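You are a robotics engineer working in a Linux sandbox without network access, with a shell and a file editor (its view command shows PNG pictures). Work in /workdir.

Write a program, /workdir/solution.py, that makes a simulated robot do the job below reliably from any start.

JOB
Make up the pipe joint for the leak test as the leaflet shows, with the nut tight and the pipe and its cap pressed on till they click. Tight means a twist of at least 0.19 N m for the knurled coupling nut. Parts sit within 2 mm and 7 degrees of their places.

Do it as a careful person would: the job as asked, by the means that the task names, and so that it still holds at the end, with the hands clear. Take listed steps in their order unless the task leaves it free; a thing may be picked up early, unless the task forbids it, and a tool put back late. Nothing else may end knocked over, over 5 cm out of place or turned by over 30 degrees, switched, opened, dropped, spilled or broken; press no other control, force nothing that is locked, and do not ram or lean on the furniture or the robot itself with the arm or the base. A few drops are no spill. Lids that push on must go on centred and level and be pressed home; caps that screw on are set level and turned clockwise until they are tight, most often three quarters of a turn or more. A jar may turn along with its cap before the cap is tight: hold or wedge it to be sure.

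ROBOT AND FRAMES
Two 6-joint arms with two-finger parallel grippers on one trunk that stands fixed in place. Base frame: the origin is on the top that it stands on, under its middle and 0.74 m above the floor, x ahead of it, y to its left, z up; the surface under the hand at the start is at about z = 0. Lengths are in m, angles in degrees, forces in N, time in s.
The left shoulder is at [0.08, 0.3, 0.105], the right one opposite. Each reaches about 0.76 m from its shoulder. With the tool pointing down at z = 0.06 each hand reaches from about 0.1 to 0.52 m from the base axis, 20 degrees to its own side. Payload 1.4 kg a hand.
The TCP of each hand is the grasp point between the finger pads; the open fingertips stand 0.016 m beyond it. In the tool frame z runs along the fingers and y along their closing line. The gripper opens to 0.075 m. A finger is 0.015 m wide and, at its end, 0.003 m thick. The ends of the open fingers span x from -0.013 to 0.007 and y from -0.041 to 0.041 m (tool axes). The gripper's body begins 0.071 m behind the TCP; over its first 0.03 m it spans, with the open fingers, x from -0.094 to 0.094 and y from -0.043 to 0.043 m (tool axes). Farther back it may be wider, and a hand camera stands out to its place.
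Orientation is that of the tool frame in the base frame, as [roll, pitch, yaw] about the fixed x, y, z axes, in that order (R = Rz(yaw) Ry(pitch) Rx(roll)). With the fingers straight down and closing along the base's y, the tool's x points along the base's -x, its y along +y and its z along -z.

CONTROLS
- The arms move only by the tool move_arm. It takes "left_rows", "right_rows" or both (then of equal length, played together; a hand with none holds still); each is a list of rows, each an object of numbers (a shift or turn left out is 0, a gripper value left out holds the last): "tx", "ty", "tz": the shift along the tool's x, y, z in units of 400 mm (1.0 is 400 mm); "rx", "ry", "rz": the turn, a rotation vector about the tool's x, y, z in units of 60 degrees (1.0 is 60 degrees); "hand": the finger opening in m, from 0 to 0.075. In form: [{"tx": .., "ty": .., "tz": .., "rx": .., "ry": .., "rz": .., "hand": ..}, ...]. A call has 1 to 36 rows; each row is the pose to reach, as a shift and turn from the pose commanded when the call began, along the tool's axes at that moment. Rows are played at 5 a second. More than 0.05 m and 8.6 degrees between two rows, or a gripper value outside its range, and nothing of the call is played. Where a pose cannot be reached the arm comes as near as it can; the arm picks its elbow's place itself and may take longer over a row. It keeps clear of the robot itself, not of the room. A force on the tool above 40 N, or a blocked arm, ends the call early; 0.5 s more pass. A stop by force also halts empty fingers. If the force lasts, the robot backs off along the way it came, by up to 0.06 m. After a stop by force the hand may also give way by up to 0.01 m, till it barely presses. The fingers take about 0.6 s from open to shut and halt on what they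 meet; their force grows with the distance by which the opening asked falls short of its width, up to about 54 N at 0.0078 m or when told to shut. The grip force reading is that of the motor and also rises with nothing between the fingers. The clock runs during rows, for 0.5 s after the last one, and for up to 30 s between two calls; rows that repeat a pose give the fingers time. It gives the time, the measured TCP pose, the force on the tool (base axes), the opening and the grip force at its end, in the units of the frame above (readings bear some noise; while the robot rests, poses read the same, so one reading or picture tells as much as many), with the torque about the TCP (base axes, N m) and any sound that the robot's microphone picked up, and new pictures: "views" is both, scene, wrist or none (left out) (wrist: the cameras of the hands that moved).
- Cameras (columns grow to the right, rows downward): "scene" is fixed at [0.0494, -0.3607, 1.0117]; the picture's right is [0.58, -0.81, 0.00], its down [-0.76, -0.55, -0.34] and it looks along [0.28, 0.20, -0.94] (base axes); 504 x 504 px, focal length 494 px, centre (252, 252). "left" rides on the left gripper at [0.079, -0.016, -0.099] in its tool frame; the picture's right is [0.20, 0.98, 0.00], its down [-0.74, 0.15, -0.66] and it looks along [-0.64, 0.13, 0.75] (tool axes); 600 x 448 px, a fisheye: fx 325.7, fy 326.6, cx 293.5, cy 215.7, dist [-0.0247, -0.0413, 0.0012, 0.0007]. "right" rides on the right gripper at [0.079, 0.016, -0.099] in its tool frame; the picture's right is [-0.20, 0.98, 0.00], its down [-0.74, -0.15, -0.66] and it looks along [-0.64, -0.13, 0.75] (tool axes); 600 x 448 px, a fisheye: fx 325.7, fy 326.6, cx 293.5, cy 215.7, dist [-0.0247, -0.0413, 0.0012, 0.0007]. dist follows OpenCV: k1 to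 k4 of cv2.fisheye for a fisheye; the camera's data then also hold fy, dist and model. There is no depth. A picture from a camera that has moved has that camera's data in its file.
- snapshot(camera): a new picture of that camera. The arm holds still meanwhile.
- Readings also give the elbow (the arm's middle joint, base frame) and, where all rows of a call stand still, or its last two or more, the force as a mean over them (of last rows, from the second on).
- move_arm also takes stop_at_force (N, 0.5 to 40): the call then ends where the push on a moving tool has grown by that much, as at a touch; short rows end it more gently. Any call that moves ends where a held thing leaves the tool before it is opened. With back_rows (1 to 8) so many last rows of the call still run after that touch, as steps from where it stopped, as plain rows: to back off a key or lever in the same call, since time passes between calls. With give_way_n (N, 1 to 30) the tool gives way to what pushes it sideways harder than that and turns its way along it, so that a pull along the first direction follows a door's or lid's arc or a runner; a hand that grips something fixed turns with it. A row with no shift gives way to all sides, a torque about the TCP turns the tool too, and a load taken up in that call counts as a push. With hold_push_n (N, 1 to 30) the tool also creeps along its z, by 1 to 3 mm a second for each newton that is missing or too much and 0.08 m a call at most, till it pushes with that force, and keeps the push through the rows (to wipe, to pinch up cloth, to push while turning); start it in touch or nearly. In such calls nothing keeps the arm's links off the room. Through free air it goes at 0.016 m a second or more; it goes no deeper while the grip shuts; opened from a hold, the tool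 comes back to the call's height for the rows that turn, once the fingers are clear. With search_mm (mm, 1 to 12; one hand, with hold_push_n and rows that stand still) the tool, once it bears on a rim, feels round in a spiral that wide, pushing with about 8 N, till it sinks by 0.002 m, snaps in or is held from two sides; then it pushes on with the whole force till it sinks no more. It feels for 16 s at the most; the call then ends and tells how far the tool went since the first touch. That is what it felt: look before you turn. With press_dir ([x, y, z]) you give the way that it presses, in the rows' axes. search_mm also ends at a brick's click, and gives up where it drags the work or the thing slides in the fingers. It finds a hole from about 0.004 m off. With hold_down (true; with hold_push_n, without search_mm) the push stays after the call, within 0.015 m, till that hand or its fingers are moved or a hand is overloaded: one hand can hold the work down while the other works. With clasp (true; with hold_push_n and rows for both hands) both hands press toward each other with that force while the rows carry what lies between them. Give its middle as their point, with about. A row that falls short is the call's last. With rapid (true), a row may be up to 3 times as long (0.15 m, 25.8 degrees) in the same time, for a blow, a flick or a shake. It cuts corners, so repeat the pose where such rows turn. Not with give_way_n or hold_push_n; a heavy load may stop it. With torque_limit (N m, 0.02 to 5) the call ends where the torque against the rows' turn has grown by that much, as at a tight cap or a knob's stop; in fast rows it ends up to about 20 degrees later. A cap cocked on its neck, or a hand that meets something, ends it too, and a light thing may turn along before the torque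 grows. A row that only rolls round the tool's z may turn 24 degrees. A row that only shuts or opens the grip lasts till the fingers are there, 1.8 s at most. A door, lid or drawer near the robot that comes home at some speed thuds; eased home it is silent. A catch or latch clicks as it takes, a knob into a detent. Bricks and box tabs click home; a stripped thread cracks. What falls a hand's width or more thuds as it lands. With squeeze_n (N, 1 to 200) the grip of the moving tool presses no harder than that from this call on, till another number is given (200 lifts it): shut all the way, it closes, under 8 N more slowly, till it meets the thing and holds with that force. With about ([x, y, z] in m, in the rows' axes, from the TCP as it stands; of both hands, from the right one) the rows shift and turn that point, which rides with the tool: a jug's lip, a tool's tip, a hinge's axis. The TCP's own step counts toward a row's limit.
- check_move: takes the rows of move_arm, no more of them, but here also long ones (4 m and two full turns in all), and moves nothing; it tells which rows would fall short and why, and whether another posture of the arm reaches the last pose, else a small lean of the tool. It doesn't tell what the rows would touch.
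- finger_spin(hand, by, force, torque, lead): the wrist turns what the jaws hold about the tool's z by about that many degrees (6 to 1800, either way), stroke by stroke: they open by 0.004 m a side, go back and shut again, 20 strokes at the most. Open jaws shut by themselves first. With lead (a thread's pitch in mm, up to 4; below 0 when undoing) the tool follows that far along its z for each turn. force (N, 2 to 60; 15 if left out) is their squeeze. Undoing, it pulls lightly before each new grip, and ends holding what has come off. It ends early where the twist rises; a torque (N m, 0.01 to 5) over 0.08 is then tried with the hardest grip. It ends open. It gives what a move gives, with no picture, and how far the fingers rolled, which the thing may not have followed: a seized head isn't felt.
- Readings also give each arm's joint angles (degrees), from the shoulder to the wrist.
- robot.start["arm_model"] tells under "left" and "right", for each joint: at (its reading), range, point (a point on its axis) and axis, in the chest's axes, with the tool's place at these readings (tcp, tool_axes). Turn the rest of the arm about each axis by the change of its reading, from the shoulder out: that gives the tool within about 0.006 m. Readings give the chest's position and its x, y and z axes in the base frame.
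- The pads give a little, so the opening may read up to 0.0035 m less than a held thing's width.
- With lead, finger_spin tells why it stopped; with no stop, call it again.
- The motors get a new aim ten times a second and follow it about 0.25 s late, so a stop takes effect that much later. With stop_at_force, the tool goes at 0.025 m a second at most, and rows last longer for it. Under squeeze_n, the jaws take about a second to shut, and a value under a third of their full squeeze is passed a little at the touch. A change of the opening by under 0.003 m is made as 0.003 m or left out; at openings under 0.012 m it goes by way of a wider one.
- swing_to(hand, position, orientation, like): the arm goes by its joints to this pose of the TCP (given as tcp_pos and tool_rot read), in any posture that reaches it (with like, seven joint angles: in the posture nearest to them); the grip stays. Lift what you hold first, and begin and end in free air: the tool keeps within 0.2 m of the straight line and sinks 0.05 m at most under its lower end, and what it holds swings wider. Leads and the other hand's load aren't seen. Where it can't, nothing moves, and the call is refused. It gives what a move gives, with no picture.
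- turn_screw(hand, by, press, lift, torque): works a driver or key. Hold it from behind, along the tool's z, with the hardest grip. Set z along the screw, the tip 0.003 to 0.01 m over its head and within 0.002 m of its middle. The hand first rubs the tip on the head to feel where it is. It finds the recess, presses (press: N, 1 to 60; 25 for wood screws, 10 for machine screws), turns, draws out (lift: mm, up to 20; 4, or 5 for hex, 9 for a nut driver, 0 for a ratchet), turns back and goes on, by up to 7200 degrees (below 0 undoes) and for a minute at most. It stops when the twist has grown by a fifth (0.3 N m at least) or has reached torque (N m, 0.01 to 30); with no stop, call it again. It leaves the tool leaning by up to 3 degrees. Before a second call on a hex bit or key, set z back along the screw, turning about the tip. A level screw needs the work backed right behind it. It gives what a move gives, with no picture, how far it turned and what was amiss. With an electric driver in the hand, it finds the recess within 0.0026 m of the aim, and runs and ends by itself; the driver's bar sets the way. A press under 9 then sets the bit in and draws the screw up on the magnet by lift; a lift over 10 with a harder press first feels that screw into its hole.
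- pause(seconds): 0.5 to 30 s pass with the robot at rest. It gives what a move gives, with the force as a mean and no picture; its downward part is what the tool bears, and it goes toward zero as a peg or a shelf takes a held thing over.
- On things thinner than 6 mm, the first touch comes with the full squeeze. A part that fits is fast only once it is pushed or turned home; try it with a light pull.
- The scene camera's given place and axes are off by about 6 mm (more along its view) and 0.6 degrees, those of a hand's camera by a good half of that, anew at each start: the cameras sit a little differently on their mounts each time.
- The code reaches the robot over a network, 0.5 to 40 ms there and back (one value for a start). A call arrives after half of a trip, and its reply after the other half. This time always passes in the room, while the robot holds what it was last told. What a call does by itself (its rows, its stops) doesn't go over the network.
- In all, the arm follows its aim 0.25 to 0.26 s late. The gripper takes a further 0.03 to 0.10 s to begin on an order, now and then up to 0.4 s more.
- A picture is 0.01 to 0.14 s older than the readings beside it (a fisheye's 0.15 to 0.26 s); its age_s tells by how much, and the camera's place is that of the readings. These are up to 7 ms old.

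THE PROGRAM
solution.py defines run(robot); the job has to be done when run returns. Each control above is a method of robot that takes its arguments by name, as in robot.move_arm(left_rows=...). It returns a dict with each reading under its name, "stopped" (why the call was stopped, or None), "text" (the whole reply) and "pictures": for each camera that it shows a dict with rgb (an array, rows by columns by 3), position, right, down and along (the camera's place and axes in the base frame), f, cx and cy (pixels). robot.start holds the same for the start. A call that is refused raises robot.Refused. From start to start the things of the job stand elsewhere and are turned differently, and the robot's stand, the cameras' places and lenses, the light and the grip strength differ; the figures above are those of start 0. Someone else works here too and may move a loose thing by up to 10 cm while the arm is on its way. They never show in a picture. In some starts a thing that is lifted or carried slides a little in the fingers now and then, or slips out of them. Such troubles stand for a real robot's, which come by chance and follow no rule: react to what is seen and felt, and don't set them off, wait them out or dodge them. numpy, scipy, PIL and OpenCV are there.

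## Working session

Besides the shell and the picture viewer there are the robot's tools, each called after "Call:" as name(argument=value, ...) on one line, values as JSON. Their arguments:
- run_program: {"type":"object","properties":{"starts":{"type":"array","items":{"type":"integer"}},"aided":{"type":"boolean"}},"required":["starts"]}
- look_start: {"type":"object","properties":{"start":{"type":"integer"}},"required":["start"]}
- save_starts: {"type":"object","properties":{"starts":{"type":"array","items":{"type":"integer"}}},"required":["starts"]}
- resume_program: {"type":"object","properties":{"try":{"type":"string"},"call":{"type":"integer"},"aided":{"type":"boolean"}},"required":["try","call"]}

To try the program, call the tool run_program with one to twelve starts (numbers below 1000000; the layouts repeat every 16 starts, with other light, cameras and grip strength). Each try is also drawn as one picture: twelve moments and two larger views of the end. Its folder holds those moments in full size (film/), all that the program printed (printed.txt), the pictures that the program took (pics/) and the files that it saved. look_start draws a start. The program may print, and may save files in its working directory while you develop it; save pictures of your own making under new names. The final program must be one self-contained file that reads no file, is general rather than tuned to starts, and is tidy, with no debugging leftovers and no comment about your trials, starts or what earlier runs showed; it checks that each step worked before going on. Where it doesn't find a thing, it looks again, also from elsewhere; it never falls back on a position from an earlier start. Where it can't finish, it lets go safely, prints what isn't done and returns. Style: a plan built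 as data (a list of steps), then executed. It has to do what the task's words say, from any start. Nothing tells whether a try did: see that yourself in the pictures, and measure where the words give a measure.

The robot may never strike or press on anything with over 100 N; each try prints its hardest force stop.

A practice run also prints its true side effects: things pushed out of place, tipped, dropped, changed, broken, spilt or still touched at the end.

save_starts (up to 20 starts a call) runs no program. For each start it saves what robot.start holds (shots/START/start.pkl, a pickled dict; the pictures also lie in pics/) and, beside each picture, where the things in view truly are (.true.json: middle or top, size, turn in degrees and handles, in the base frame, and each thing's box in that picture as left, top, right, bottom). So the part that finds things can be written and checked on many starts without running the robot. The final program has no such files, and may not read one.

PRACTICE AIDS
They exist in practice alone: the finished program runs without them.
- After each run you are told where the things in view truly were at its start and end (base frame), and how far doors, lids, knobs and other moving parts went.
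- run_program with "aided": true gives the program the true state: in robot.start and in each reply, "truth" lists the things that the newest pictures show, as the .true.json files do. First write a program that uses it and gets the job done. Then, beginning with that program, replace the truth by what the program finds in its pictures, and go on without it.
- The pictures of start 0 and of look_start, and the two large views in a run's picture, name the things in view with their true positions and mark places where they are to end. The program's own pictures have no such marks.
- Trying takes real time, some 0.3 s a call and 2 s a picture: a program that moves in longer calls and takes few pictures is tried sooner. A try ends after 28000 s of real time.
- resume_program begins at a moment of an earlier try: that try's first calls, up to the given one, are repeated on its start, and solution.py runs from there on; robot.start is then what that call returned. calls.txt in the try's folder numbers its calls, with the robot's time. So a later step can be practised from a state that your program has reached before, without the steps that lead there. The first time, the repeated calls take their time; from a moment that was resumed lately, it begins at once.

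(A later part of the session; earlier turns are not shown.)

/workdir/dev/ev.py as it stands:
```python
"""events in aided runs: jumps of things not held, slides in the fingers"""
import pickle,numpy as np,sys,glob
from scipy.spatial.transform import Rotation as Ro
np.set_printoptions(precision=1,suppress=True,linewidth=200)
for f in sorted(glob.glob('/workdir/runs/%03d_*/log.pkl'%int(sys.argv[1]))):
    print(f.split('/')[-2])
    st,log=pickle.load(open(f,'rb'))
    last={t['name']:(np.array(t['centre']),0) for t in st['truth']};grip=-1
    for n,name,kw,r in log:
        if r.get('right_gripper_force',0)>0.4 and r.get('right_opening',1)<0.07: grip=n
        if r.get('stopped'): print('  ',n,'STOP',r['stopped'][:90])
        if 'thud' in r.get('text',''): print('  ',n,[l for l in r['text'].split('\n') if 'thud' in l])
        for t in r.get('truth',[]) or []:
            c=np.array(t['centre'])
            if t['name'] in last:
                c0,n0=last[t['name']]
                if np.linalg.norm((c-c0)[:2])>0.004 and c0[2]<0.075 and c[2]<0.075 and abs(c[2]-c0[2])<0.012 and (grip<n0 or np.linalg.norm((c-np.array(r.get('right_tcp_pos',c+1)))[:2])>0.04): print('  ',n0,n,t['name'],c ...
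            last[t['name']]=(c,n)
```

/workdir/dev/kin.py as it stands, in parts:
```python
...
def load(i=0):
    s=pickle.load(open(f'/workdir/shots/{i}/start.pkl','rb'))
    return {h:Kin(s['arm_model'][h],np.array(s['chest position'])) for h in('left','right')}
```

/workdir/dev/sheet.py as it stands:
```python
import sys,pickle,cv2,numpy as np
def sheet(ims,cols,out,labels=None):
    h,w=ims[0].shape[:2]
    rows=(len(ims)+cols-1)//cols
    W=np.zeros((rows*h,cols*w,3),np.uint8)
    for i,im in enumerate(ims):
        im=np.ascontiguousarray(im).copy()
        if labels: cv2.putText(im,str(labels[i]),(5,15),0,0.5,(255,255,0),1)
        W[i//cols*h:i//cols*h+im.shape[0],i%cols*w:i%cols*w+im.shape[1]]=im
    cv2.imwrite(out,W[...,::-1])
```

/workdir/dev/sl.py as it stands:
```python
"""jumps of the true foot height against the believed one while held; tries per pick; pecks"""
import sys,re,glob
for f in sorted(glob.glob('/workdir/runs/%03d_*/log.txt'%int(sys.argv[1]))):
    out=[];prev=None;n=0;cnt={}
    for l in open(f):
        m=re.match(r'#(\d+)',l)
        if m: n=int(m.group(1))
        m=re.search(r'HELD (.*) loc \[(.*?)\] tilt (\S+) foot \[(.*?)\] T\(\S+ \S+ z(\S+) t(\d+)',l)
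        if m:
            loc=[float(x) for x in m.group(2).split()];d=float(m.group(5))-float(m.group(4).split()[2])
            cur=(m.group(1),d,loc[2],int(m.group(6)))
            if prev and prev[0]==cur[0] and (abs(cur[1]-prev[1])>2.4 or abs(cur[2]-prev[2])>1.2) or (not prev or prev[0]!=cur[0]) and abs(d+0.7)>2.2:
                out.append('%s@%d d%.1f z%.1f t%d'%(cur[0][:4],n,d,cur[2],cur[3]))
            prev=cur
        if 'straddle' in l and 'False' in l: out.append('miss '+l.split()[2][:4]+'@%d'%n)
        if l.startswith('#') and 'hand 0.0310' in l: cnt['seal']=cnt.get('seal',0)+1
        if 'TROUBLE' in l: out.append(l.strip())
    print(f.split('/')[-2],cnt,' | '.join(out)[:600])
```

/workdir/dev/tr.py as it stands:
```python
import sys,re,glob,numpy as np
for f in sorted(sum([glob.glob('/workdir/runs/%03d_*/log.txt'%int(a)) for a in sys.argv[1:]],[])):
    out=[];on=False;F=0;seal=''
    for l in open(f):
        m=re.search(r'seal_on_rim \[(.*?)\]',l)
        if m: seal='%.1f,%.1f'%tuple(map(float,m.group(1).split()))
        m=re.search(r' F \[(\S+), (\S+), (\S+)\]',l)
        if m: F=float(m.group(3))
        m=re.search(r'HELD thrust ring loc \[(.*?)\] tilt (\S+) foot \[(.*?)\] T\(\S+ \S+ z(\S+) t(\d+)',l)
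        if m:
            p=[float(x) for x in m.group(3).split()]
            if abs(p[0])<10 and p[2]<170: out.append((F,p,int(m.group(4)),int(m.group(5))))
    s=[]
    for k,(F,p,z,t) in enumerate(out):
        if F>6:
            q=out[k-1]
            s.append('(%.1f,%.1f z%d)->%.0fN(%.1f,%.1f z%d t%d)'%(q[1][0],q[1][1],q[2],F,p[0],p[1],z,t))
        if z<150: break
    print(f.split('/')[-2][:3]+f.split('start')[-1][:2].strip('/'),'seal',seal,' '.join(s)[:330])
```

```bash
cd /workdir/dev; python ev.py 051; python sl.py 051 | cut -c1-260; python tr.py 051 | cut -c1-220
```

```text
051_start59
051_start60
   253 254 knurled coupling nut [ 308. -522.   29.] [ 336. -510.   29.] tilt 0
   417 STOP stopped in row 7 (right hand): the held thing left the tool; the commanded pose is now the
051_start61
051_start62
051_start63
051_start64
051_start65
051_start66
051_start67
051_start68
   30 31 push-on cap [ 440. -470.   31.] [ 410. -467.   31.] tilt 0
051_start69
051_start70
051_start59 {'seal': 1} 
051_start60 {'seal': 1} miss nut@256 | line@419 d-103.6 z10.6 t84 | TROUBLE the liner slipped out | TROUBLE the liner was not found | TROUBLE the liner was not found | TROUBLE the liner was not found
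051_start61 {'seal': 1} 
051_start62 {'seal': 1} thru@139 d-2.6 z13.6 t8 | grip@203 d-4.0 z10.0 t4
051_start63 {'seal': 2} seal@93 d-17.1 z6.4 t0 | seal@122 d0.8 z7.5 t0 | grip@251 d-2.9 z10.5 t4
051_start64 {'seal': 2} seal@97 d-11.0 z5.8 t0 | seal@123 d0.2 z7.3 t3
051_start65 {'seal': 1} thru@140 d3.1 z15.9 t0 | thru@143 d-0.8 z13.1 t0
051_start66 {'seal': 1} thru@143 d-3.4 z14.2 t11 | thru@163 d0.4 z14.2 t3
051_start67 {'seal': 24} seal@107 d-30.1 z5.3 t0 | seal@132 d1.7 z18.2 t0 | seal@190 d-15.1 z18.2 t0 | seal@215 d1.9 z17.8 t0 | seal@240 d-15.6 z18.7 t0 | TROUBLE the seal could not be picked up | seal@273 d1.3 z16.9 t1 | seal@358 d-15.6 z17.6 t0 | seal@389 d-
051_start68 {'seal': 1} seal@95 d-6.5 z6.7 t4 | thru@153 d0.2 z13.1 t1 | miss cap@476
051_start69 {'seal': 1} 
051_start70 {'seal': 1} seal@109 d-5.1 z5.8 t8 | thru@138 d-3.2 z15.2 t7 | thru@168 d-3.3 z15.2 t12
05159 seal -0.4,-0.4 (-0.6,0.0 z164)->17N(-1.8,0.1 z155 t7) (-0.4,-0.7 z154)->8N(-0.7,-0.3 z136 t5)
05160 seal -0.2,0.3 (-0.2,0.3 z166)->9N(-0.9,0.2 z141 t3)
05161 seal -0.3,-1.2 (0.3,-1.0 z165)->20N(-1.9,-0.4 z163 t1) (-0.4,-0.9 z165)->22N(-1.3,-0.1 z156 t4) (-0.4,-0.1 z156)->13N(-0.1,0.5 z144 t4)
05162 seal -1.4,0.1 (-1.2,-0.2 z166)->18N(-4.9,-0.6 z156 t8) (-0.9,-0.3 z155)->10N(-0.9,-0.0 z146 t7)
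05163 seal -0.9,0.3 (-0.8,0.2 z165)->9N(-0.7,0.1 z137 t2)
05164 seal -1.1,0.9 (-0.4,0.9 z164)->17N(-0.5,0.3 z157 t2)
05165 seal 0.8,-0.2 (1.2,-0.2 z164)->18N(-2.2,-0.5 z159 t1) (-0.1,0.2 z158)->13N(-1.0,0.1 z152 t2) (-1.0,0.1 z152)->14N(-0.7,-0.1 z146 t3)
05166 seal -0.6,-0.1 (-0.3,-0.1 z166)->18N(-3.6,0.1 z154 t11) (-0.3,-0.0 z153)->13N(-0.1,0.1 z146 t8)
05167 seal  
05168 seal 0.9,-1.0 (1.0,-0.4 z165)->19N(1.4,0.3 z163 t1) (0.4,-1.0 z163)->12N(-1.0,-0.3 z134 t1)
05169 seal 0.8,0.3 (1.0,0.5 z166)->18N(-2.4,-0.3 z157 t3) (-0.1,0.6 z157)->9N(-1.5,0.1 z143 t4)
05170 seal 1.5,-1.2 (0.7,-0.6 z165)->20N(1.8,0.3 z160 t7) (1.2,-0.9 z162)->22N(0.6,-0.9 z154 t14) (0.4,-0.1 z153)->15N(0.9,0.0 z152 t12) (0.9,0.0 z152)->16N(1.1,0.1 z152 t12) (1.1,0.1 z152)->21N(1.3,0.1 z151 t13) (1.3,0.
```

```bash
cd /workdir/dev; cat l2.py ov.py; grep -n "=====" ../runs/051_start60/log.txt; grep -n "=====" ../runs/051_start67/log.txt
```

```text
import sys,re,glob,os
# compact log: l2.py RUN [first last]
d=sorted(glob.glob('/workdir/runs/%03d_start%s'%(int(sys.argv[1].split('_')[0]),sys.argv[1].split('_')[1] if '_' in sys.argv[1] else '*')))[0]
a,b=(int(sys.argv[2]),int(sys.argv[3])) if sys.argv[2:] else (0,9999)
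n=a if a==0 else 0;out=[]
for l in open(d+'/log.txt'):
    l=l.rstrip()
    m=re.match(r'#(\d+) ',l)
    if m: n=int(m.group(1))
    if not a<=n<=b: continue
    if m and re.match(r'#\d+ (pause|snapshot)',l) and 'heard' not in l: 
        if 'snapshot' in l and out: out[-1]+=' @%d'%n
        continue
    if m:
        l=re.sub(r"'views': 'wrist',? ?| t [\d.]+|; the commanded pose is now the measured one|move_arm ",'',l).replace('{}','')
        l=re.sub(r' T \[\S+, \S+, (\S+)\]',lambda m:' Tz'+m.group(1) if abs(float(m.group(1)))>0.14 and os.environ.get('TZ_') else '',l)
        l=re.sub(r"snapshot.*",'snap',l)
        l=re.sub(r'\[(-?0\.\d+), (-?0\.\d+), (-?0\.\d+)\] F',lambda m:'z%.1f F'%(float(m.group(3))*1e3),l)
        l=re.sub(r' F \[(\S+), (\S+), (\S+)\]',lambda m:' F%.0f,%.0f,%.0f'%tuple(map(float,m.groups())),l)
        l=re.sub(r' o (\S+) (\S+)',lambda m:' o%.1f/%.0f'%(float(m.group(1))*1e3,float(m.group(2))),l)
        l=re.sub(r'hand (0\.\d+)',lambda m:'h%.1f'%(float(m.group(1))*1e3),l)
        out.append(re.sub(' +',' ',l))
    elif l.strip().startswith('look') and out and '|' not in out[-1][-3:]:
        l=re.sub(r'(\w{3})[\w ]*:(\d\.\d\d)/(\d+)',r'\1\2/\3',l.strip()[4:]).replace('0.','.').replace('HELD ','')
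        l=re.sub(r'(-?\d*\.\d)\d+(?=[ \]])',r'\1',l)
        out[-1]+=' |'+re.sub(' +',' ',l)
    else: out.append(l[:200])
print('\n'.join(out))
import sys,glob,cv2,os
from sheet import sheet
d=sorted(glob.glob('/workdir/runs/%03d_start%s'%(int(sys.argv[1].split('_')[0]),sys.argv[1].split('_')[1] if '_' in sys.argv[1] else '*')))[0]
a=sys.argv[2:];crop=False;raw=False
if a and a[0]=='c': crop=True;a=a[1:]
fs=[f'{d}/ov_{int(n):03d}.jpg' for n in a] or sorted(glob.glob(d+'/ov_*.jpg'))[-6:]
ims=[cv2.imread(f)[...,::-1] for f in fs]
if crop: sheet([i[100:500,250:650] for i in ims],4,'/workdir/pics/o.png',[os.path.basename(f) for f in fs])
else: sheet([cv2.resize(i,None,fx=.85,fy=.85,interpolation=cv2.INTER_AREA) for i in ims],2,'/workdir/pics/o.png')
1:===== 0 find the stand lag [0. 0. 0. 0. 0. 0.]
25:===== 1 press the pipe into the socket till it clicks lag [0. 0. 0. 0. 0. 0.]
126:===== 2 lay the seal on the pipe lag [ 0.1  -0.04 -0.39 -0.01  0.19  0.04]
204:===== 3 push the seal home with the thrust ring lag [ 0.54 -0.32  0.3   0.03  0.07 -0.02]
312:===== 4 put the grip ring on lag [ 0.75 -0.39 -0.13 -0.09  0.06  0.02]
388:===== 5 set the nut on lag [ 1.03  0.1  -0.72 -0.02  0.12 -0.01]
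486:===== 6 screw the nut tight lag [ 0.19 -0.12 -1.07 -0.03  0.23 -0.08]
580:===== 7 push the liner into the pipe lag [ 0.24 -0.2  -0.84  0.01  0.11 -0.03]
612:===== 7 push the liner into the pipe lag [ 0.49 -0.12 -2.   -0.16  0.19 -0.06]
720:===== 7 push the liner into the pipe lag [ 0.49 -0.12 -2.   -0.16  0.19 -0.06]
833:===== 7 push the liner into the pipe lag [ 0.49 -0.12 -2.   -0.16  0.19 -0.06]
1:===== 0 find the stand lag [0. 0. 0. 0. 0. 0.]
25:===== 1 press the pipe into the socket till it clicks lag [0. 0. 0. 0. 0. 0.]
124:===== 2 lay the seal on the pipe lag [-0.28 -0.23 -0.79 -0.11  0.18 -0.11]
401:===== 2 lay the seal on the pipe lag [ 0.25 -0.54  0.57 -0.01 -0.07  0.02]
691:===== 2 lay the seal on the pipe lag [-0.31 -0.33  0.35  0.05 -0.01  0.05]
965:===== 2 lay the seal on the pipe lag [-0.12 -0.78  0.02 -0.06 -0.01  0.02]
```

```bash
cd /workdir/dev; python l2.py 51_60 392 450 | cut -c1-260; echo; python l2.py 51_67 80 250 | cut -c1-230
```

```text
#392 4 z104.0 F-0,-1,1 o52.1/51
#393 4 z104.7 F-0,-0,2 o52.1/51
#394 4 z105.0 F2,-0,3 o52.1/51
#395 2 z105.0 F3,1,4 o52.1/51
#396 2 z105.0 F2,0,3 o52.1/51
#397 2 z105.1 F-4,-1,-1 o52.2/52
#398 4 h75.0 z105.2 F-1,-1,0 o75.0/0
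#399 7 z105.3 F2,-0,0 o75.0/0
#400 7 z181.5 F1,-1,-0 o75.0/0
#401 5 z200.0 F1,-0,2 o75.0/0 @403 | sta.38/54 pip.51/62 lin.84/31 cap.95/76
  > measure nut 0.067 0.083 -> 0.06718408831720381
    nutT(317 -200 z67 t0 y-100) tight nut
== checkpoint 6 call 403
===== 7 push the liner into the pipe lag [ 0.24 -0.2  -0.84  0.01  0.11 -0.03]
  > choose_grip liner -> (0, 25)
#404 16 z91.3 F2,3,2 o75.0/0 @406 | lin.99/89
#407 11 h38.4 z69.2 F-1,0,-0 o38.0/0 @409 | lin1.00/99
#410 14 z48.5 F0,-0,-1 o38.0/0 @412 | lin.99/109
  > straddle liner 0 25 -> True
#413 4 h0.0 z49.1 F-2,-2,1 o23.2/51
#414 17 z73.8 F2,2,-1 o23.2/51 @416 | lin.92/101 liner loc [ .5 .1 1.6] tilt .7 foot [182.9 27.9 33.6] T(390 118 z33 t0 y-90)
  > lift liner -> True
  > pick liner -> None
#417 18 z134.2 F-1,-0,-1 o0.0/39 stopped in row 7 (right hand): the held thing left the tool @419 | lin.09/10 liner loc [ .5 .1 1.6 ] tilt .9 foot [108.4 158.5 96.6 ] T(427 -25 z-7 t84 y178)
TROUBLE the liner slipped out @421 | lin.08/9 liner loc [ .5 .1 1.6 ] tilt .9 foot [108.4 158.5 96.6] T(427 -25 z-7 t84 y178)
#422 4 h36.4 z134.4 F-1,1,1 o36.0/0
#423 4 h75.0 z134.4 F0,0,-0 o75.0/0
===== 7 push the liner into the pipe lag [ 0.49 -0.12 -2.   -0.16  0.19 -0.06]
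#424 12 z209.2 F0,1,-1 o75.0/0 @426 | sta.84/40 pip.70/61 nut.90/95 cap.94/75
  > measure liner 0.1365 0.16 -> None
#427 9 z200.4 F-2,-2,-2 o75.0/0 @429 | sta1.00/13 nut1.00/21
  > find liner -> False
#430 9 z201.1 F-2,-0,-2 o75.0/0 @432 |
  > find liner -> False
#433 15 z199.6 F2,1,1 o75.0/0 @435 | sta.87/40 pip.85/63 nut.94/90
  > find liner -> False
#436 13 z204.5 F-3,-0,0 o75.0/0 @438 |
  > find liner -> False
  > search liner -> False
#439 8 z198.7 F0,1,1 o75.0/0 @441 | sta.56/6 nut.75/33
  > find ring board -> True
  > find liner -> False
#442 5 z183.5 F1,-0,0 o75.0/0 @444 |
  > find liner -> False
#445 7 z191.5 F-1,-0,-1 o75.0/0 @447 | sta1.00/10
  > find liner -> False
#448 9 z200.3 F-0,2,2 o75.0/0

    look stand:1.00/21
  > find ring board -> True
  > find seal -> True
  > find grip ring -> True
  > find liner -> True
  > find thrust ring -> True
#81 6 z182.0 F-0,-1,-1 o36.9/0 @83 | sea1.00/85 gri1.00/70 lin1.00/33 thr.50/49
  > survey seal -> True
  > choose_grip seal -> (0, 15)
#84 8 z75.5 F-0,-1,0 o36.9/0 @86 | sea.90/122 gri1.00/99 lin.93/62 thr.37/14
#87 11 h48.0 z53.2 F-0,0,0 o47.9/0 @89 | sea.86/136 gri.97/65 lin.90/64 thr.35/12
#90 14 z30.7 F0,-0,1 o47.9/0 @92 | sea.81/141 gri.88/33 lin.86/65 thr.50/9
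#93 9 z29.5 F1,0,-0 o47.9/0 @95 | sea.83/141 gri.93/33 lin.88/67 thr.45/10
  > straddle seal 0 15 -> True
#96 4 h31.0 z29.6 F0,0,0 o32.9/10
#97 2 h37.5 z29.6 F0,-1,-1 o37.8/0
#98 3 h33.3 z29.6 F-0,0,-1 o33.4/3
#99 2 h37.5 z29.7 F0,-0,-1 o37.4/0
#100 3 h33.5 z29.7 F-1,-0,0 o33.4/0
#101 2 h37.5 z29.7 F0,-1,-0 o37.4/0
#102 3 h33.3 z29.7 F0,0,-0 o33.6/0
#103 2 h37.5 z29.7 F0,0,-1 o37.6/0
#104 3 h33.1 z29.9 F0,-0,0 o33.6/1
#105 12 z49.0 F0,0,0 o32.9/0 @107 | sea.04/7 seal loc [.1 . 5.2] tilt .3 foot [ 92.4 219.5 38.0] T(249 87 z8 t0 y0)
#108 6 z33.0 F0,0,1 o32.9/0
  > lift seal -> False
#109 4 h48.0 z31.9 F-1,0,1 o47.9/0
#110 5 z58.3 F1,-1,-1 o47.9/0
#111 4 h75.0 z59.4 F0,0,-0 o74.9/0
  > search seal -> False
#112 9 z195.8 F-1,0,-1 o74.9/0 @114 | sta.92/19
  > find ring board -> True
  > find seal -> True
  > find grip ring -> True
  > find liner -> False
  > find thrust ring -> True
#115 5 z180.1 F-0,-2,0 o74.9/0 @117 | sea1.00/79 gri1.00/70 thr.53/52
  > find liner -> True
  > survey seal -> True
  > choose_grip seal -> (30, 20)
#118 10 z74.4 F0,-2,0 o74.9/0 @120 | sea.83/110 gri1.00/134 thr.17/30 lin1.00/41
#121 11 h48.0 z53.9 F-0,0,-0 o47.9/0 @123 | sea.62/94 gri1.00/145 thr.14/25 lin1.00/38
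#124 14 z31.7 F-0,2,0 o47.9/0 @126 | sea.67/106 gri1.00/159 thr.59/105 lin1.00/12
  > straddle seal 30 20 -> True
#127 4 h31.0 z31.7 F-0,-1,1 o31.0/1
#128 2 h37.5 z31.7 F1,0,-0 o37.8/0
#129 3 h32.8 z31.7 F0,-1,1 o33.1/1
#130 12 z49.8 F1,-1,0 o33.1/0 @132 | sea.92/148 seal loc [ 4.4 -.0 18.2] tilt .6 foot [115. 264.2 24.3] T(248 87 z26 t0 y0)
#133 6 z35.2 F0,0,0 o32.9/0
  > lift seal -> False
#134 4 h48.0 z33.7 F-1,0,0 o47.9/0
#135 5 z59.9 F-1,-1,-1 o47.9/0
#136 4 h75.0 z60.4 F-1,1,-1 o74.9/0
  > search seal -> False
#137 11 z197.7 F-1,-2,-2 o74.9/0 @139 | sta.99/16
  > find ring board -> True
  > find seal -> True
  > find grip ring -> True
  > find liner -> False
  > find thrust ring -> False
#140 5 z181.0 F-0,-1,-1 o74.9/0 @142 | sea1.00/81 gri1.00/70
  > find liner -> True
  > find thrust ring -> True
  > survey seal -> True
  > choose_grip seal -> (30, 15)
#143 10 z74.2 F-0,-2,-2 o74.9/0 @145 | sea.94/121 gri1.00/128 lin1.00/30 thr.28/48
#146 11 h48.0 z54.3 F1,3,1 o47.9/0 @149 | sea.82/117 gri1.00/141 lin1.00/31 thr.14/25
#150 14 z30.4 F2,1,1 o47.9/0 @152 | sea.72/117 gri1.00/158 lin1.00/12 thr.60/111
#153 9 z30.4 F1,1,0 o47.9/0 @156 | sea.68/110 gri1.00/157 thr.61/112
#157 9 z30.8 F-1,-2,-1 o47.9/0 @159 | sea.67/109 gri1.00/158 lin1.00/10 thr.59/109
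  > straddle seal 30 15 -> True
#160 4 h31.0 z30.9 F-1,-1,-2 o31.0/0
#161 2 h37.5 z31.0 F-1,-2,-1 o38.0/0
#162 3 h32.8 z31.1 F-1,-1,1 o33.1/0
#163 12 z49.8 F1,-1,0 o33.1/0 @165 | sea.88/144 seal loc [ 4.1 -.0 17.6] tilt .8 foot [113.7 264.0 25.2] T(248 87 z27 t1 y0)
#166 6 z33.9 F-2,-5,-0 o33.1/1
  > lift seal -> False
#167 4 h48.0 z33.9 F-1,-1,0 o48.1/0
#168 5 z59.1 F-0,1,-2 o48.1/0
#169 4 h75.0 z59.5 F0,-0,-2 o75.0/0
  > search seal -> False
#170 11 z195.5 F-0,-1,-1 o75.0/0 @172 | sta.90/17
  > find ring board -> True
  > find seal -> True
  > find grip ring -> True
  > find liner -> False
  > find thrust ring -> False
#173 5 z179.0 F-1,-2,-1 o75.0/0 @175 | sea1.00/80 gri.99/69
  > find liner -> True
  > find thrust ring -> True
  > survey seal -> True
  > choose_grip seal -> (0, 15)
#176 8 z74.9 F0,-0,-1 o75.0/0 @178 | sea.98/131 gri1.00/110 lin1.00/76 thr.51/86
#179 11 h48.0 z53.2 F-0,-1,-1 o48.1/0 @181 | sea.74/108 gri.99/114 lin1.00/34 thr.29/40
#182 14 z31.1 F-1,-5,-1 o48.1/0 @184 | sea.75/120 gri.95/117 lin1.00/31 thr.53/73
  > straddle seal 0 15 -> True
#185 4 h31.0 z31.2 F-0,-2,-1 o31.2/0
#186 2 h37.5 z31.3 F-0,-1,-1 o37.0/0
#187 3 h32.8 z31.3 F-0,-1,1 o33.1/1
#188 12 z48.3 F-2,-1,-1 o33.1/0 @190 | sea.02/3 seal loc [ 3.0 -. 18.1] tilt .6 foot [114.4 264.9 23.0] T(247 89 z8 t0 y-1)
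#191 6 z35.5 F0,-0,0 o33.1/0
  > lift seal -> False
#192 4 h48.0 z34.5 F-0,-0,0 o48.1/0
#193 5 z59.2 F1,-0,-1 o48.1/0
#194 4 h75.0 z59.3 F0,0,-1 o75.0/0
  > search seal -> False
#195 10 z197.3 F-2,-1,-2 o75.0/0 @197 | sta.87/20
  > find ring board -> True
  > find seal -> True
  > find grip ring -> True
  > find liner -> False
  > find thrust ring -> False
#198 5 z181.3 F0,-2,-1 o75.0/0 @200 | sea1.00/78 gri1.00/70
  > find liner -> True
  > find thrust ring -> True
  > survey seal -> True
  > choose_grip seal -> (30, 20)
#201 10 z75.7 F-0,-2,-0 o75.0/0 @203 | sea.92/121 gri1.00/131 lin1.00/40 thr.70/114
#204 11 h48.0 z53.4 F-1,-1,-0 o48.1/0 @206 | sea.69/103 gri1.00/143 lin1.00/45 thr.72/126
#207 14 z31.0 F-1,-2,-1 o48.1/0 @209 | sea.65/106 gri1.00/144 lin1.00/17 thr.56/99
  > straddle seal 30 20 -> True
#210 4 h31.0 z31.1 F1,-0,-0 o31.0/0
#211 2 h37.5 z31.1 F0,0,-0 o37.0/0
#212 3 h32.8 z31.1 F1,-1,-1 o33.3/0
#213 12 z49.1 F-0,-1,-1 o33.3/1 @215 | sea.91/150 seal loc [ 5.0 -.1 17.7] tilt .3 foot [113.7 266.7 24.0] T(246 88 z26 t0 y-2)
#216 6 z34.5 F1,-0,0 o33.1/0
  > lift seal -> False
#217 4 h48.0 z32.1 F1,1,-0 o48.1/0
#218 5 z57.8 F-1,0,-1 o48.1/0
#219 4 h75.0 z58.7 F0,1,0 o75.0/0
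  > search seal -> False
#220 11 z196.4 F-1,-0,-1 o75.0/0 @222 | sta.99/18
  > find ring board -> True
  > find seal -> True
  > find grip ring -> True
  > find liner -> False
  > find thrust ring -> True
#223 5 z181.2 F-1,-1,0 o75.0/0 @225 | sea1.00/79 gri1.00/70 thr.52/51
  > find liner -> True
  > survey seal -> True
  > choose_grip seal -> (30, 15)
#226 10 z74.3 F-1,-2,-0 o75.0/0 @228 | sea.98/126 gri1.00/126 thr.24/41 lin1.00/24
#229 11 h48.0 z53.9 F2,3,1 o48.1/0 @231 | sea.80/112 gri1.00/140 thr.16/30 lin1.00/37
#232 14 z31.5 F-0,0,0 o48.1/0 @234 | sea.67/108 gri1.00/155 thr.12/21 lin1.00/16
  > straddle seal 30 15 -> True
#235 4 h31.0 z31.4 F-0,1,1 o31.2/1
#236 2 h37.5 z31.4 F0,-0,-0 o37.0/0
#237 3 h32.8 z31.4 F-0,0,-0 o33.1/0
#238 12 z49.2 F-0,0,-0 o33.1/0 @240 | seal loc [ 4.0 . 18.7] tilt .4 foot [111.8 266.1 23.5] T(244 88 z8 t0 y-9)
#241 6 z34.9 F1,2,2 o33.1/0
  > lift seal -> False
#242 4 h48.0 z32.3 F-1,0,-0 o48.1/0
#243 5 z57.3 F0,-1,-1 o48.1/0
#244 4 h75.0 z57.9 F-1,-1,-0 o75.0/0
TROUBLE the seal could not be picked up
#245 4 h75.0 z58.0 F-1,-1,-0 o75.0/0
===== 2 lay the seal on the pipe lag [ 0.25 -0.54  0.57 -0.01 -0.07  0.02]
  > search seal -> False
#246 11 z197.0 F-1,-1,-1 o75.0/0 @248 | sta.92/15
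  > find ring board -> True
  > find seal -> True
  > find grip ring -> True
  > find liner -> False
  > find thrust ring -> False
#249 5 z182.1 F-1,-1,-1 o75.0/0
```

```bash
cd /workdir/dev; python - <<'E'
import pickle
s,L=pickle.load(open('/workdir/runs/051_start67/log.pkl','rb'))
last=None
for n,name,kw,r in L[:260]:
    for t in r.get('truth',[]) or []:
        if t['name']=='rubber seal':
            c=(t['centre'],t['tilt'])
            if c!=last: print(n,name,r['t'],c)
            last=c
print(L[104][3]['text'])
E
python ov.py 51_67 83 95 107 126 132 190
```

```text
1 pause 1.3 ([0.25, 0.04, 0.023], 0)
105 move_arm 143.4 ([0.249, 0.087, 0.011], 0)
130 move_arm 183.6 ([0.248, 0.087, 0.028], 0)
131 pause 184.6 ([0.248, 0.087, 0.029], 0)
133 move_arm 186.6 ([0.249, 0.088, 0.011], 0)
160 move_arm 223.0 ([0.248, 0.088, 0.011], 0)
162 move_arm 230.1 ([0.249, 0.088, 0.011], 0)
163 move_arm 233.0 ([0.248, 0.087, 0.029], 1)
166 move_arm 236.0 ([0.248, 0.088, 0.012], 6)
167 move_arm 237.9 ([0.248, 0.088, 0.011], 0)
185 move_arm 263.1 ([0.247, 0.089, 0.011], 0)
210 move_arm 299.2 ([0.246, 0.088, 0.011], 0)
213 move_arm 309.2 ([0.246, 0.088, 0.029], 0)
216 move_arm 312.2 ([0.246, 0.087, 0.011], 0)
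235 move_arm 340.1 ([0.245, 0.088, 0.011], 0)
238 move_arm 345.2 ([0.244, 0.088, 0.011], 0)
t: 143.4
left_tcp_pos: [0.3925, 0.2963, 0.1177]
left_tool_rot: [-179.7, -1.7, 179.9]
left_ft_force: [0.5, 0.7, -0.1]
left_ft_torque: [0.01, 0.01, -0.02]
left_opening: 0.075
left_gripper_force: 0.0
left_joint angles: [0.4, 25.0, 0.0, 76.0, 80.7, 89.7, 0.4]
left_elbow: [0.192, 0.2989, 0.3439]
right_tcp_pos: [0.247, 0.0432, 0.049]
right_tool_rot: [-179.2, 16.3, -116.7]
right_ft_force: [0.2, 0.1, 0.2]
right_ft_torque: [0.04, -0.01, 0.02]
right_opening: 0.0329
right_gripper_force: 0.0
right_joint angles: [61.7, 22.2, 0.0, 94.7, 46.7, 90.4, -1.5]
right_elbow: [0.1171, -0.1938, 0.3488]
right joints allow a turn about the tool's z of: [120.0, -120.0]
chest position: [-0.0001, 0.0, 0.1049]
chest axes: [[1.0, 0.0, 0.0], [0.0, 1.0, 0.0], [0.0, 0.0, 1.0]]
```

View /workdir/pics/o.png

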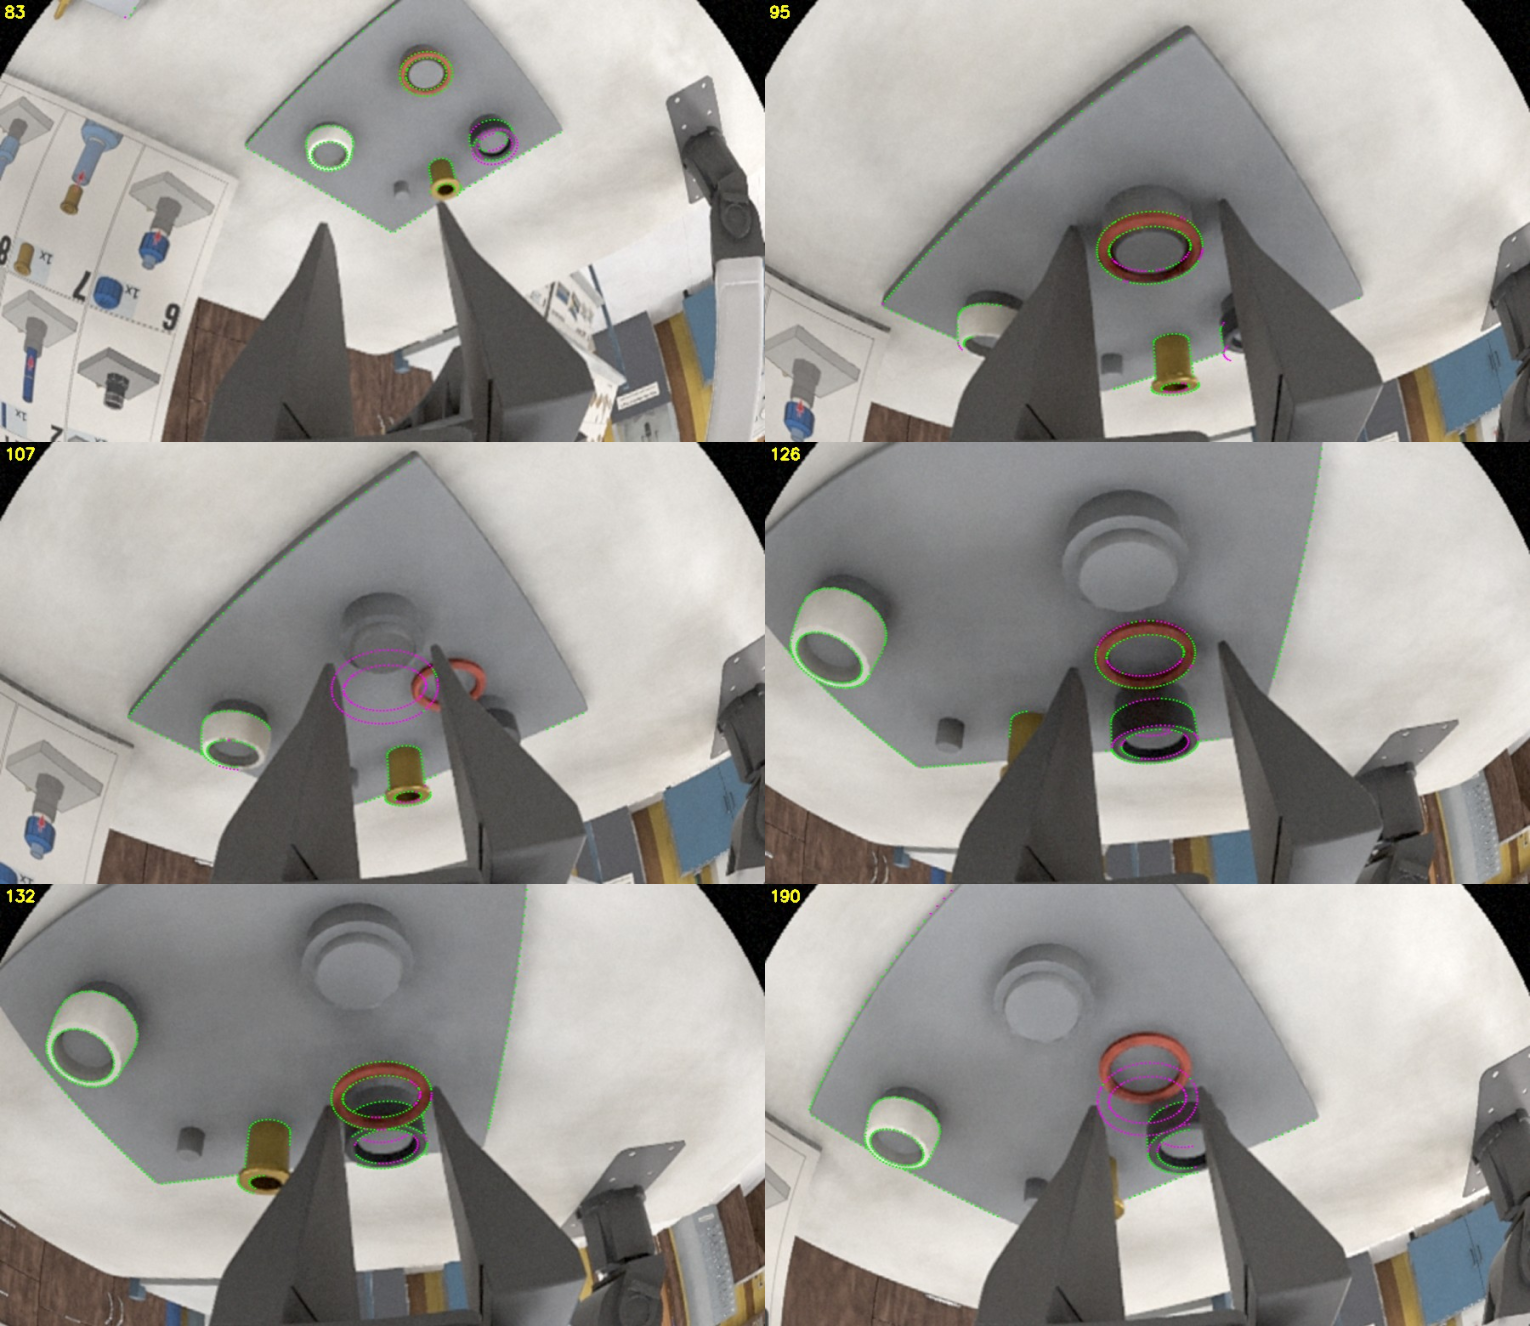

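```bash
cd /workdir/runs; grep -l "left the tool" */log.txt | while read f; do echo $f $(grep -c "left the tool" $f) $(grep -m1 "left the tool" $f | cut -c1-60); done; ls -d 0{3,4,5}*_start* | sed 's/_start.*//' | uniq -c | tr '\n' ' '; cd ../dev; cat ev.py hy.py x8.py
```

```text
008_start0/log.txt 1 #50 move_arm 7 {'views': 'wrist'} t 94.6 [0.3469, 0.0366, 0
009_start0/log.txt 1 #48 move_arm 7 {'views': 'wrist'} t 93.6 [0.3463, 0.0384, 0
014_start0/log.txt 1 #51 move_arm 13 {'views': 'wrist'} t 110.8 [0.3508, 0.0383,
015_start0/log.txt 2 #49 move_arm 4 {'views': 'wrist'} hand 0.0322 t 101.0 [0.349
016_start0/log.txt 3 #109 move_arm 12 {'views': 'wrist'} t 280.4 [0.3488, 0.0375
017_start0/log.txt 12 #49 move_arm 13 {'views': 'wrist'} t 101.6 [0.3485, 0.0388,
020_start2/log.txt 5 #21 move_arm 13 {'views': 'wrist'} t 59.5 [0.3514, 0.0386,
020_start3/log.txt 6 #21 move_arm 14 {'views': 'wrist'} t 59.8 [0.2483, 0.045, 0
030_start2/log.txt 3 #61 move_arm 7 {'views': 'wrist'} t 150.2 [0.3492, 0.0381,
031_start2/log.txt 6 #36 move_arm 11 {'views': 'wrist'} t 94.2 [0.3508, 0.0386,
032_start2/log.txt 1 #123 move_arm 4 {'views': 'wrist'} t 231.5 [0.3497, 0.0407,
040_start1/log.txt 1 #214 move_arm 36 {} t 306.8 [0.356, -0.1963, 0.1849] F [0.7
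046_start41/log.txt 1 #133 move_arm 11 {} t 177.9 [0.3641, -0.1968, 0.1802] F [-0
046_start42/log.txt 1 #118 move_arm 10 {} t 161.1 [0.3673, -0.194, 0.1747] F [-0.
049_start41/log.txt 1 #243 move_arm 15 {} t 338.9 [0.3502, -0.2035, 0.1455] F [0.
051_start60/log.txt 1 #417 move_arm 18 {} t 602.8 [0.3559, -0.0115, 0.1342] F [-1
      1 030       1 031       1 032       1 033       1 034       1 035       1 036       1 037       1 038       6 039      12 040       1 041       1 042       1 043       1 044       1 045      12 046       1 047       1 048       1 049      12 050      12 051 """events in aided runs: jumps of things not held, slides in the fingers"""
import pickle,numpy as np,sys,glob
from scipy.spatial.transform import Rotation as Ro
np.set_printoptions(precision=1,suppress=True,linewidth=200)
for f in sorted(glob.glob('/workdir/runs/%03d_*/log.pkl'%int(sys.argv[1]))):
    print(f.split('/')[-2])
    st,log=pickle.load(open(f,'rb'))
    last={t['name']:(np.array(t['centre']),0) for t in st['truth']};grip=-1
    for n,name,kw,r in log:
        if r.get('right_gripper_force',0)>0.4 and r.get('right_opening',1)<0.07: grip=n
        if r.get('stopped'): print('  ',n,'STOP',r['stopped'][:90])
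        if 'thud' in r.get('text',''): print('  ',n,[l for l in r['text'].split('\n') if 'thud' in l])
        for t in r.get('truth',[]) or []:
            c=np.array(t['centre'])
            if t['name'] in last:
                c0,n0=last[t['name']]
                if np.linalg.norm((c-c0)[:2])>0.004 and c0[2]<0.075 and c[2]<0.075 and abs(c[2]-c0[2])<0.012 and (grip<n0 or np.linalg.norm((c-np.array(r.get('right_tcp_pos',c+1)))[:2])>0.04): print('  ',n0,n,t['name'],c0*1e3,c*1e3,'tilt',t['tilt'])
            last[t['name']]=(c,n)
"""Offline: replay RUN_START with the code it ran (solNN.py must equal sol.py) up to the look at call N and save the state: hy.py RUN_START N..."""
import sys,os,glob,pickle
import harness as H, j
from harness import *
run=sorted(glob.glob('/workdir/runs/%03d_start%s'%(int(sys.argv[1].split('_')[0]),sys.argv[1].split('_')[1])))[0]
os.chdir(run);H.LOG=open('/dev/null','w');marks=[int(a) for a in sys.argv[2:]]
rp=Replay(os.path.basename(run));H.REC=Rec(rp)
cps=[(pickle.load(open(f,'rb'))[1],f) for f in glob.glob('cp_[0-9].pkl')]
cps=[c for c in cps if c[0]<min(marks)]
if cps:
    job=restore(os.path.basename(run)+'/'+max(cps)[1]);rp.i=H.REC.n
else: job=Job(H.REC)
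look=Scene.look
def look2(sc,*a,**k):
    look(sc,*a,**k)
    if H.REC.n in marks:
        checkpoint(job,'n%d'%H.REC.n);print('saved',H.REC.n,job.held,job.done)
        if H.REC.n==max(marks): sys.exit()
Scene.look=look2
execute(job,PLAN)
from harness import *
import harness as H, j
def go(robot,cp):
    job=j.start(robot,cp);j.NOW[:]=['seal']
    job.view_joint(0.2)
    seal=job.scene.put("seal", Thing("seal", job.axis @ Pose(SEAL_ON_RIM * UP), spread(3, 2, 10)))
    job.scene.look();say('seal',seal.match,job.on_axis(seal.pose(0.003*UP))*1e3,angle_between(seal.pose.axis,UP))
    job.done.append('seal')
    left=execute(job,[j.logged(k,s) for k,s in enumerate(PLAN) if k<=3])
    job.view_joint(0.2)
```

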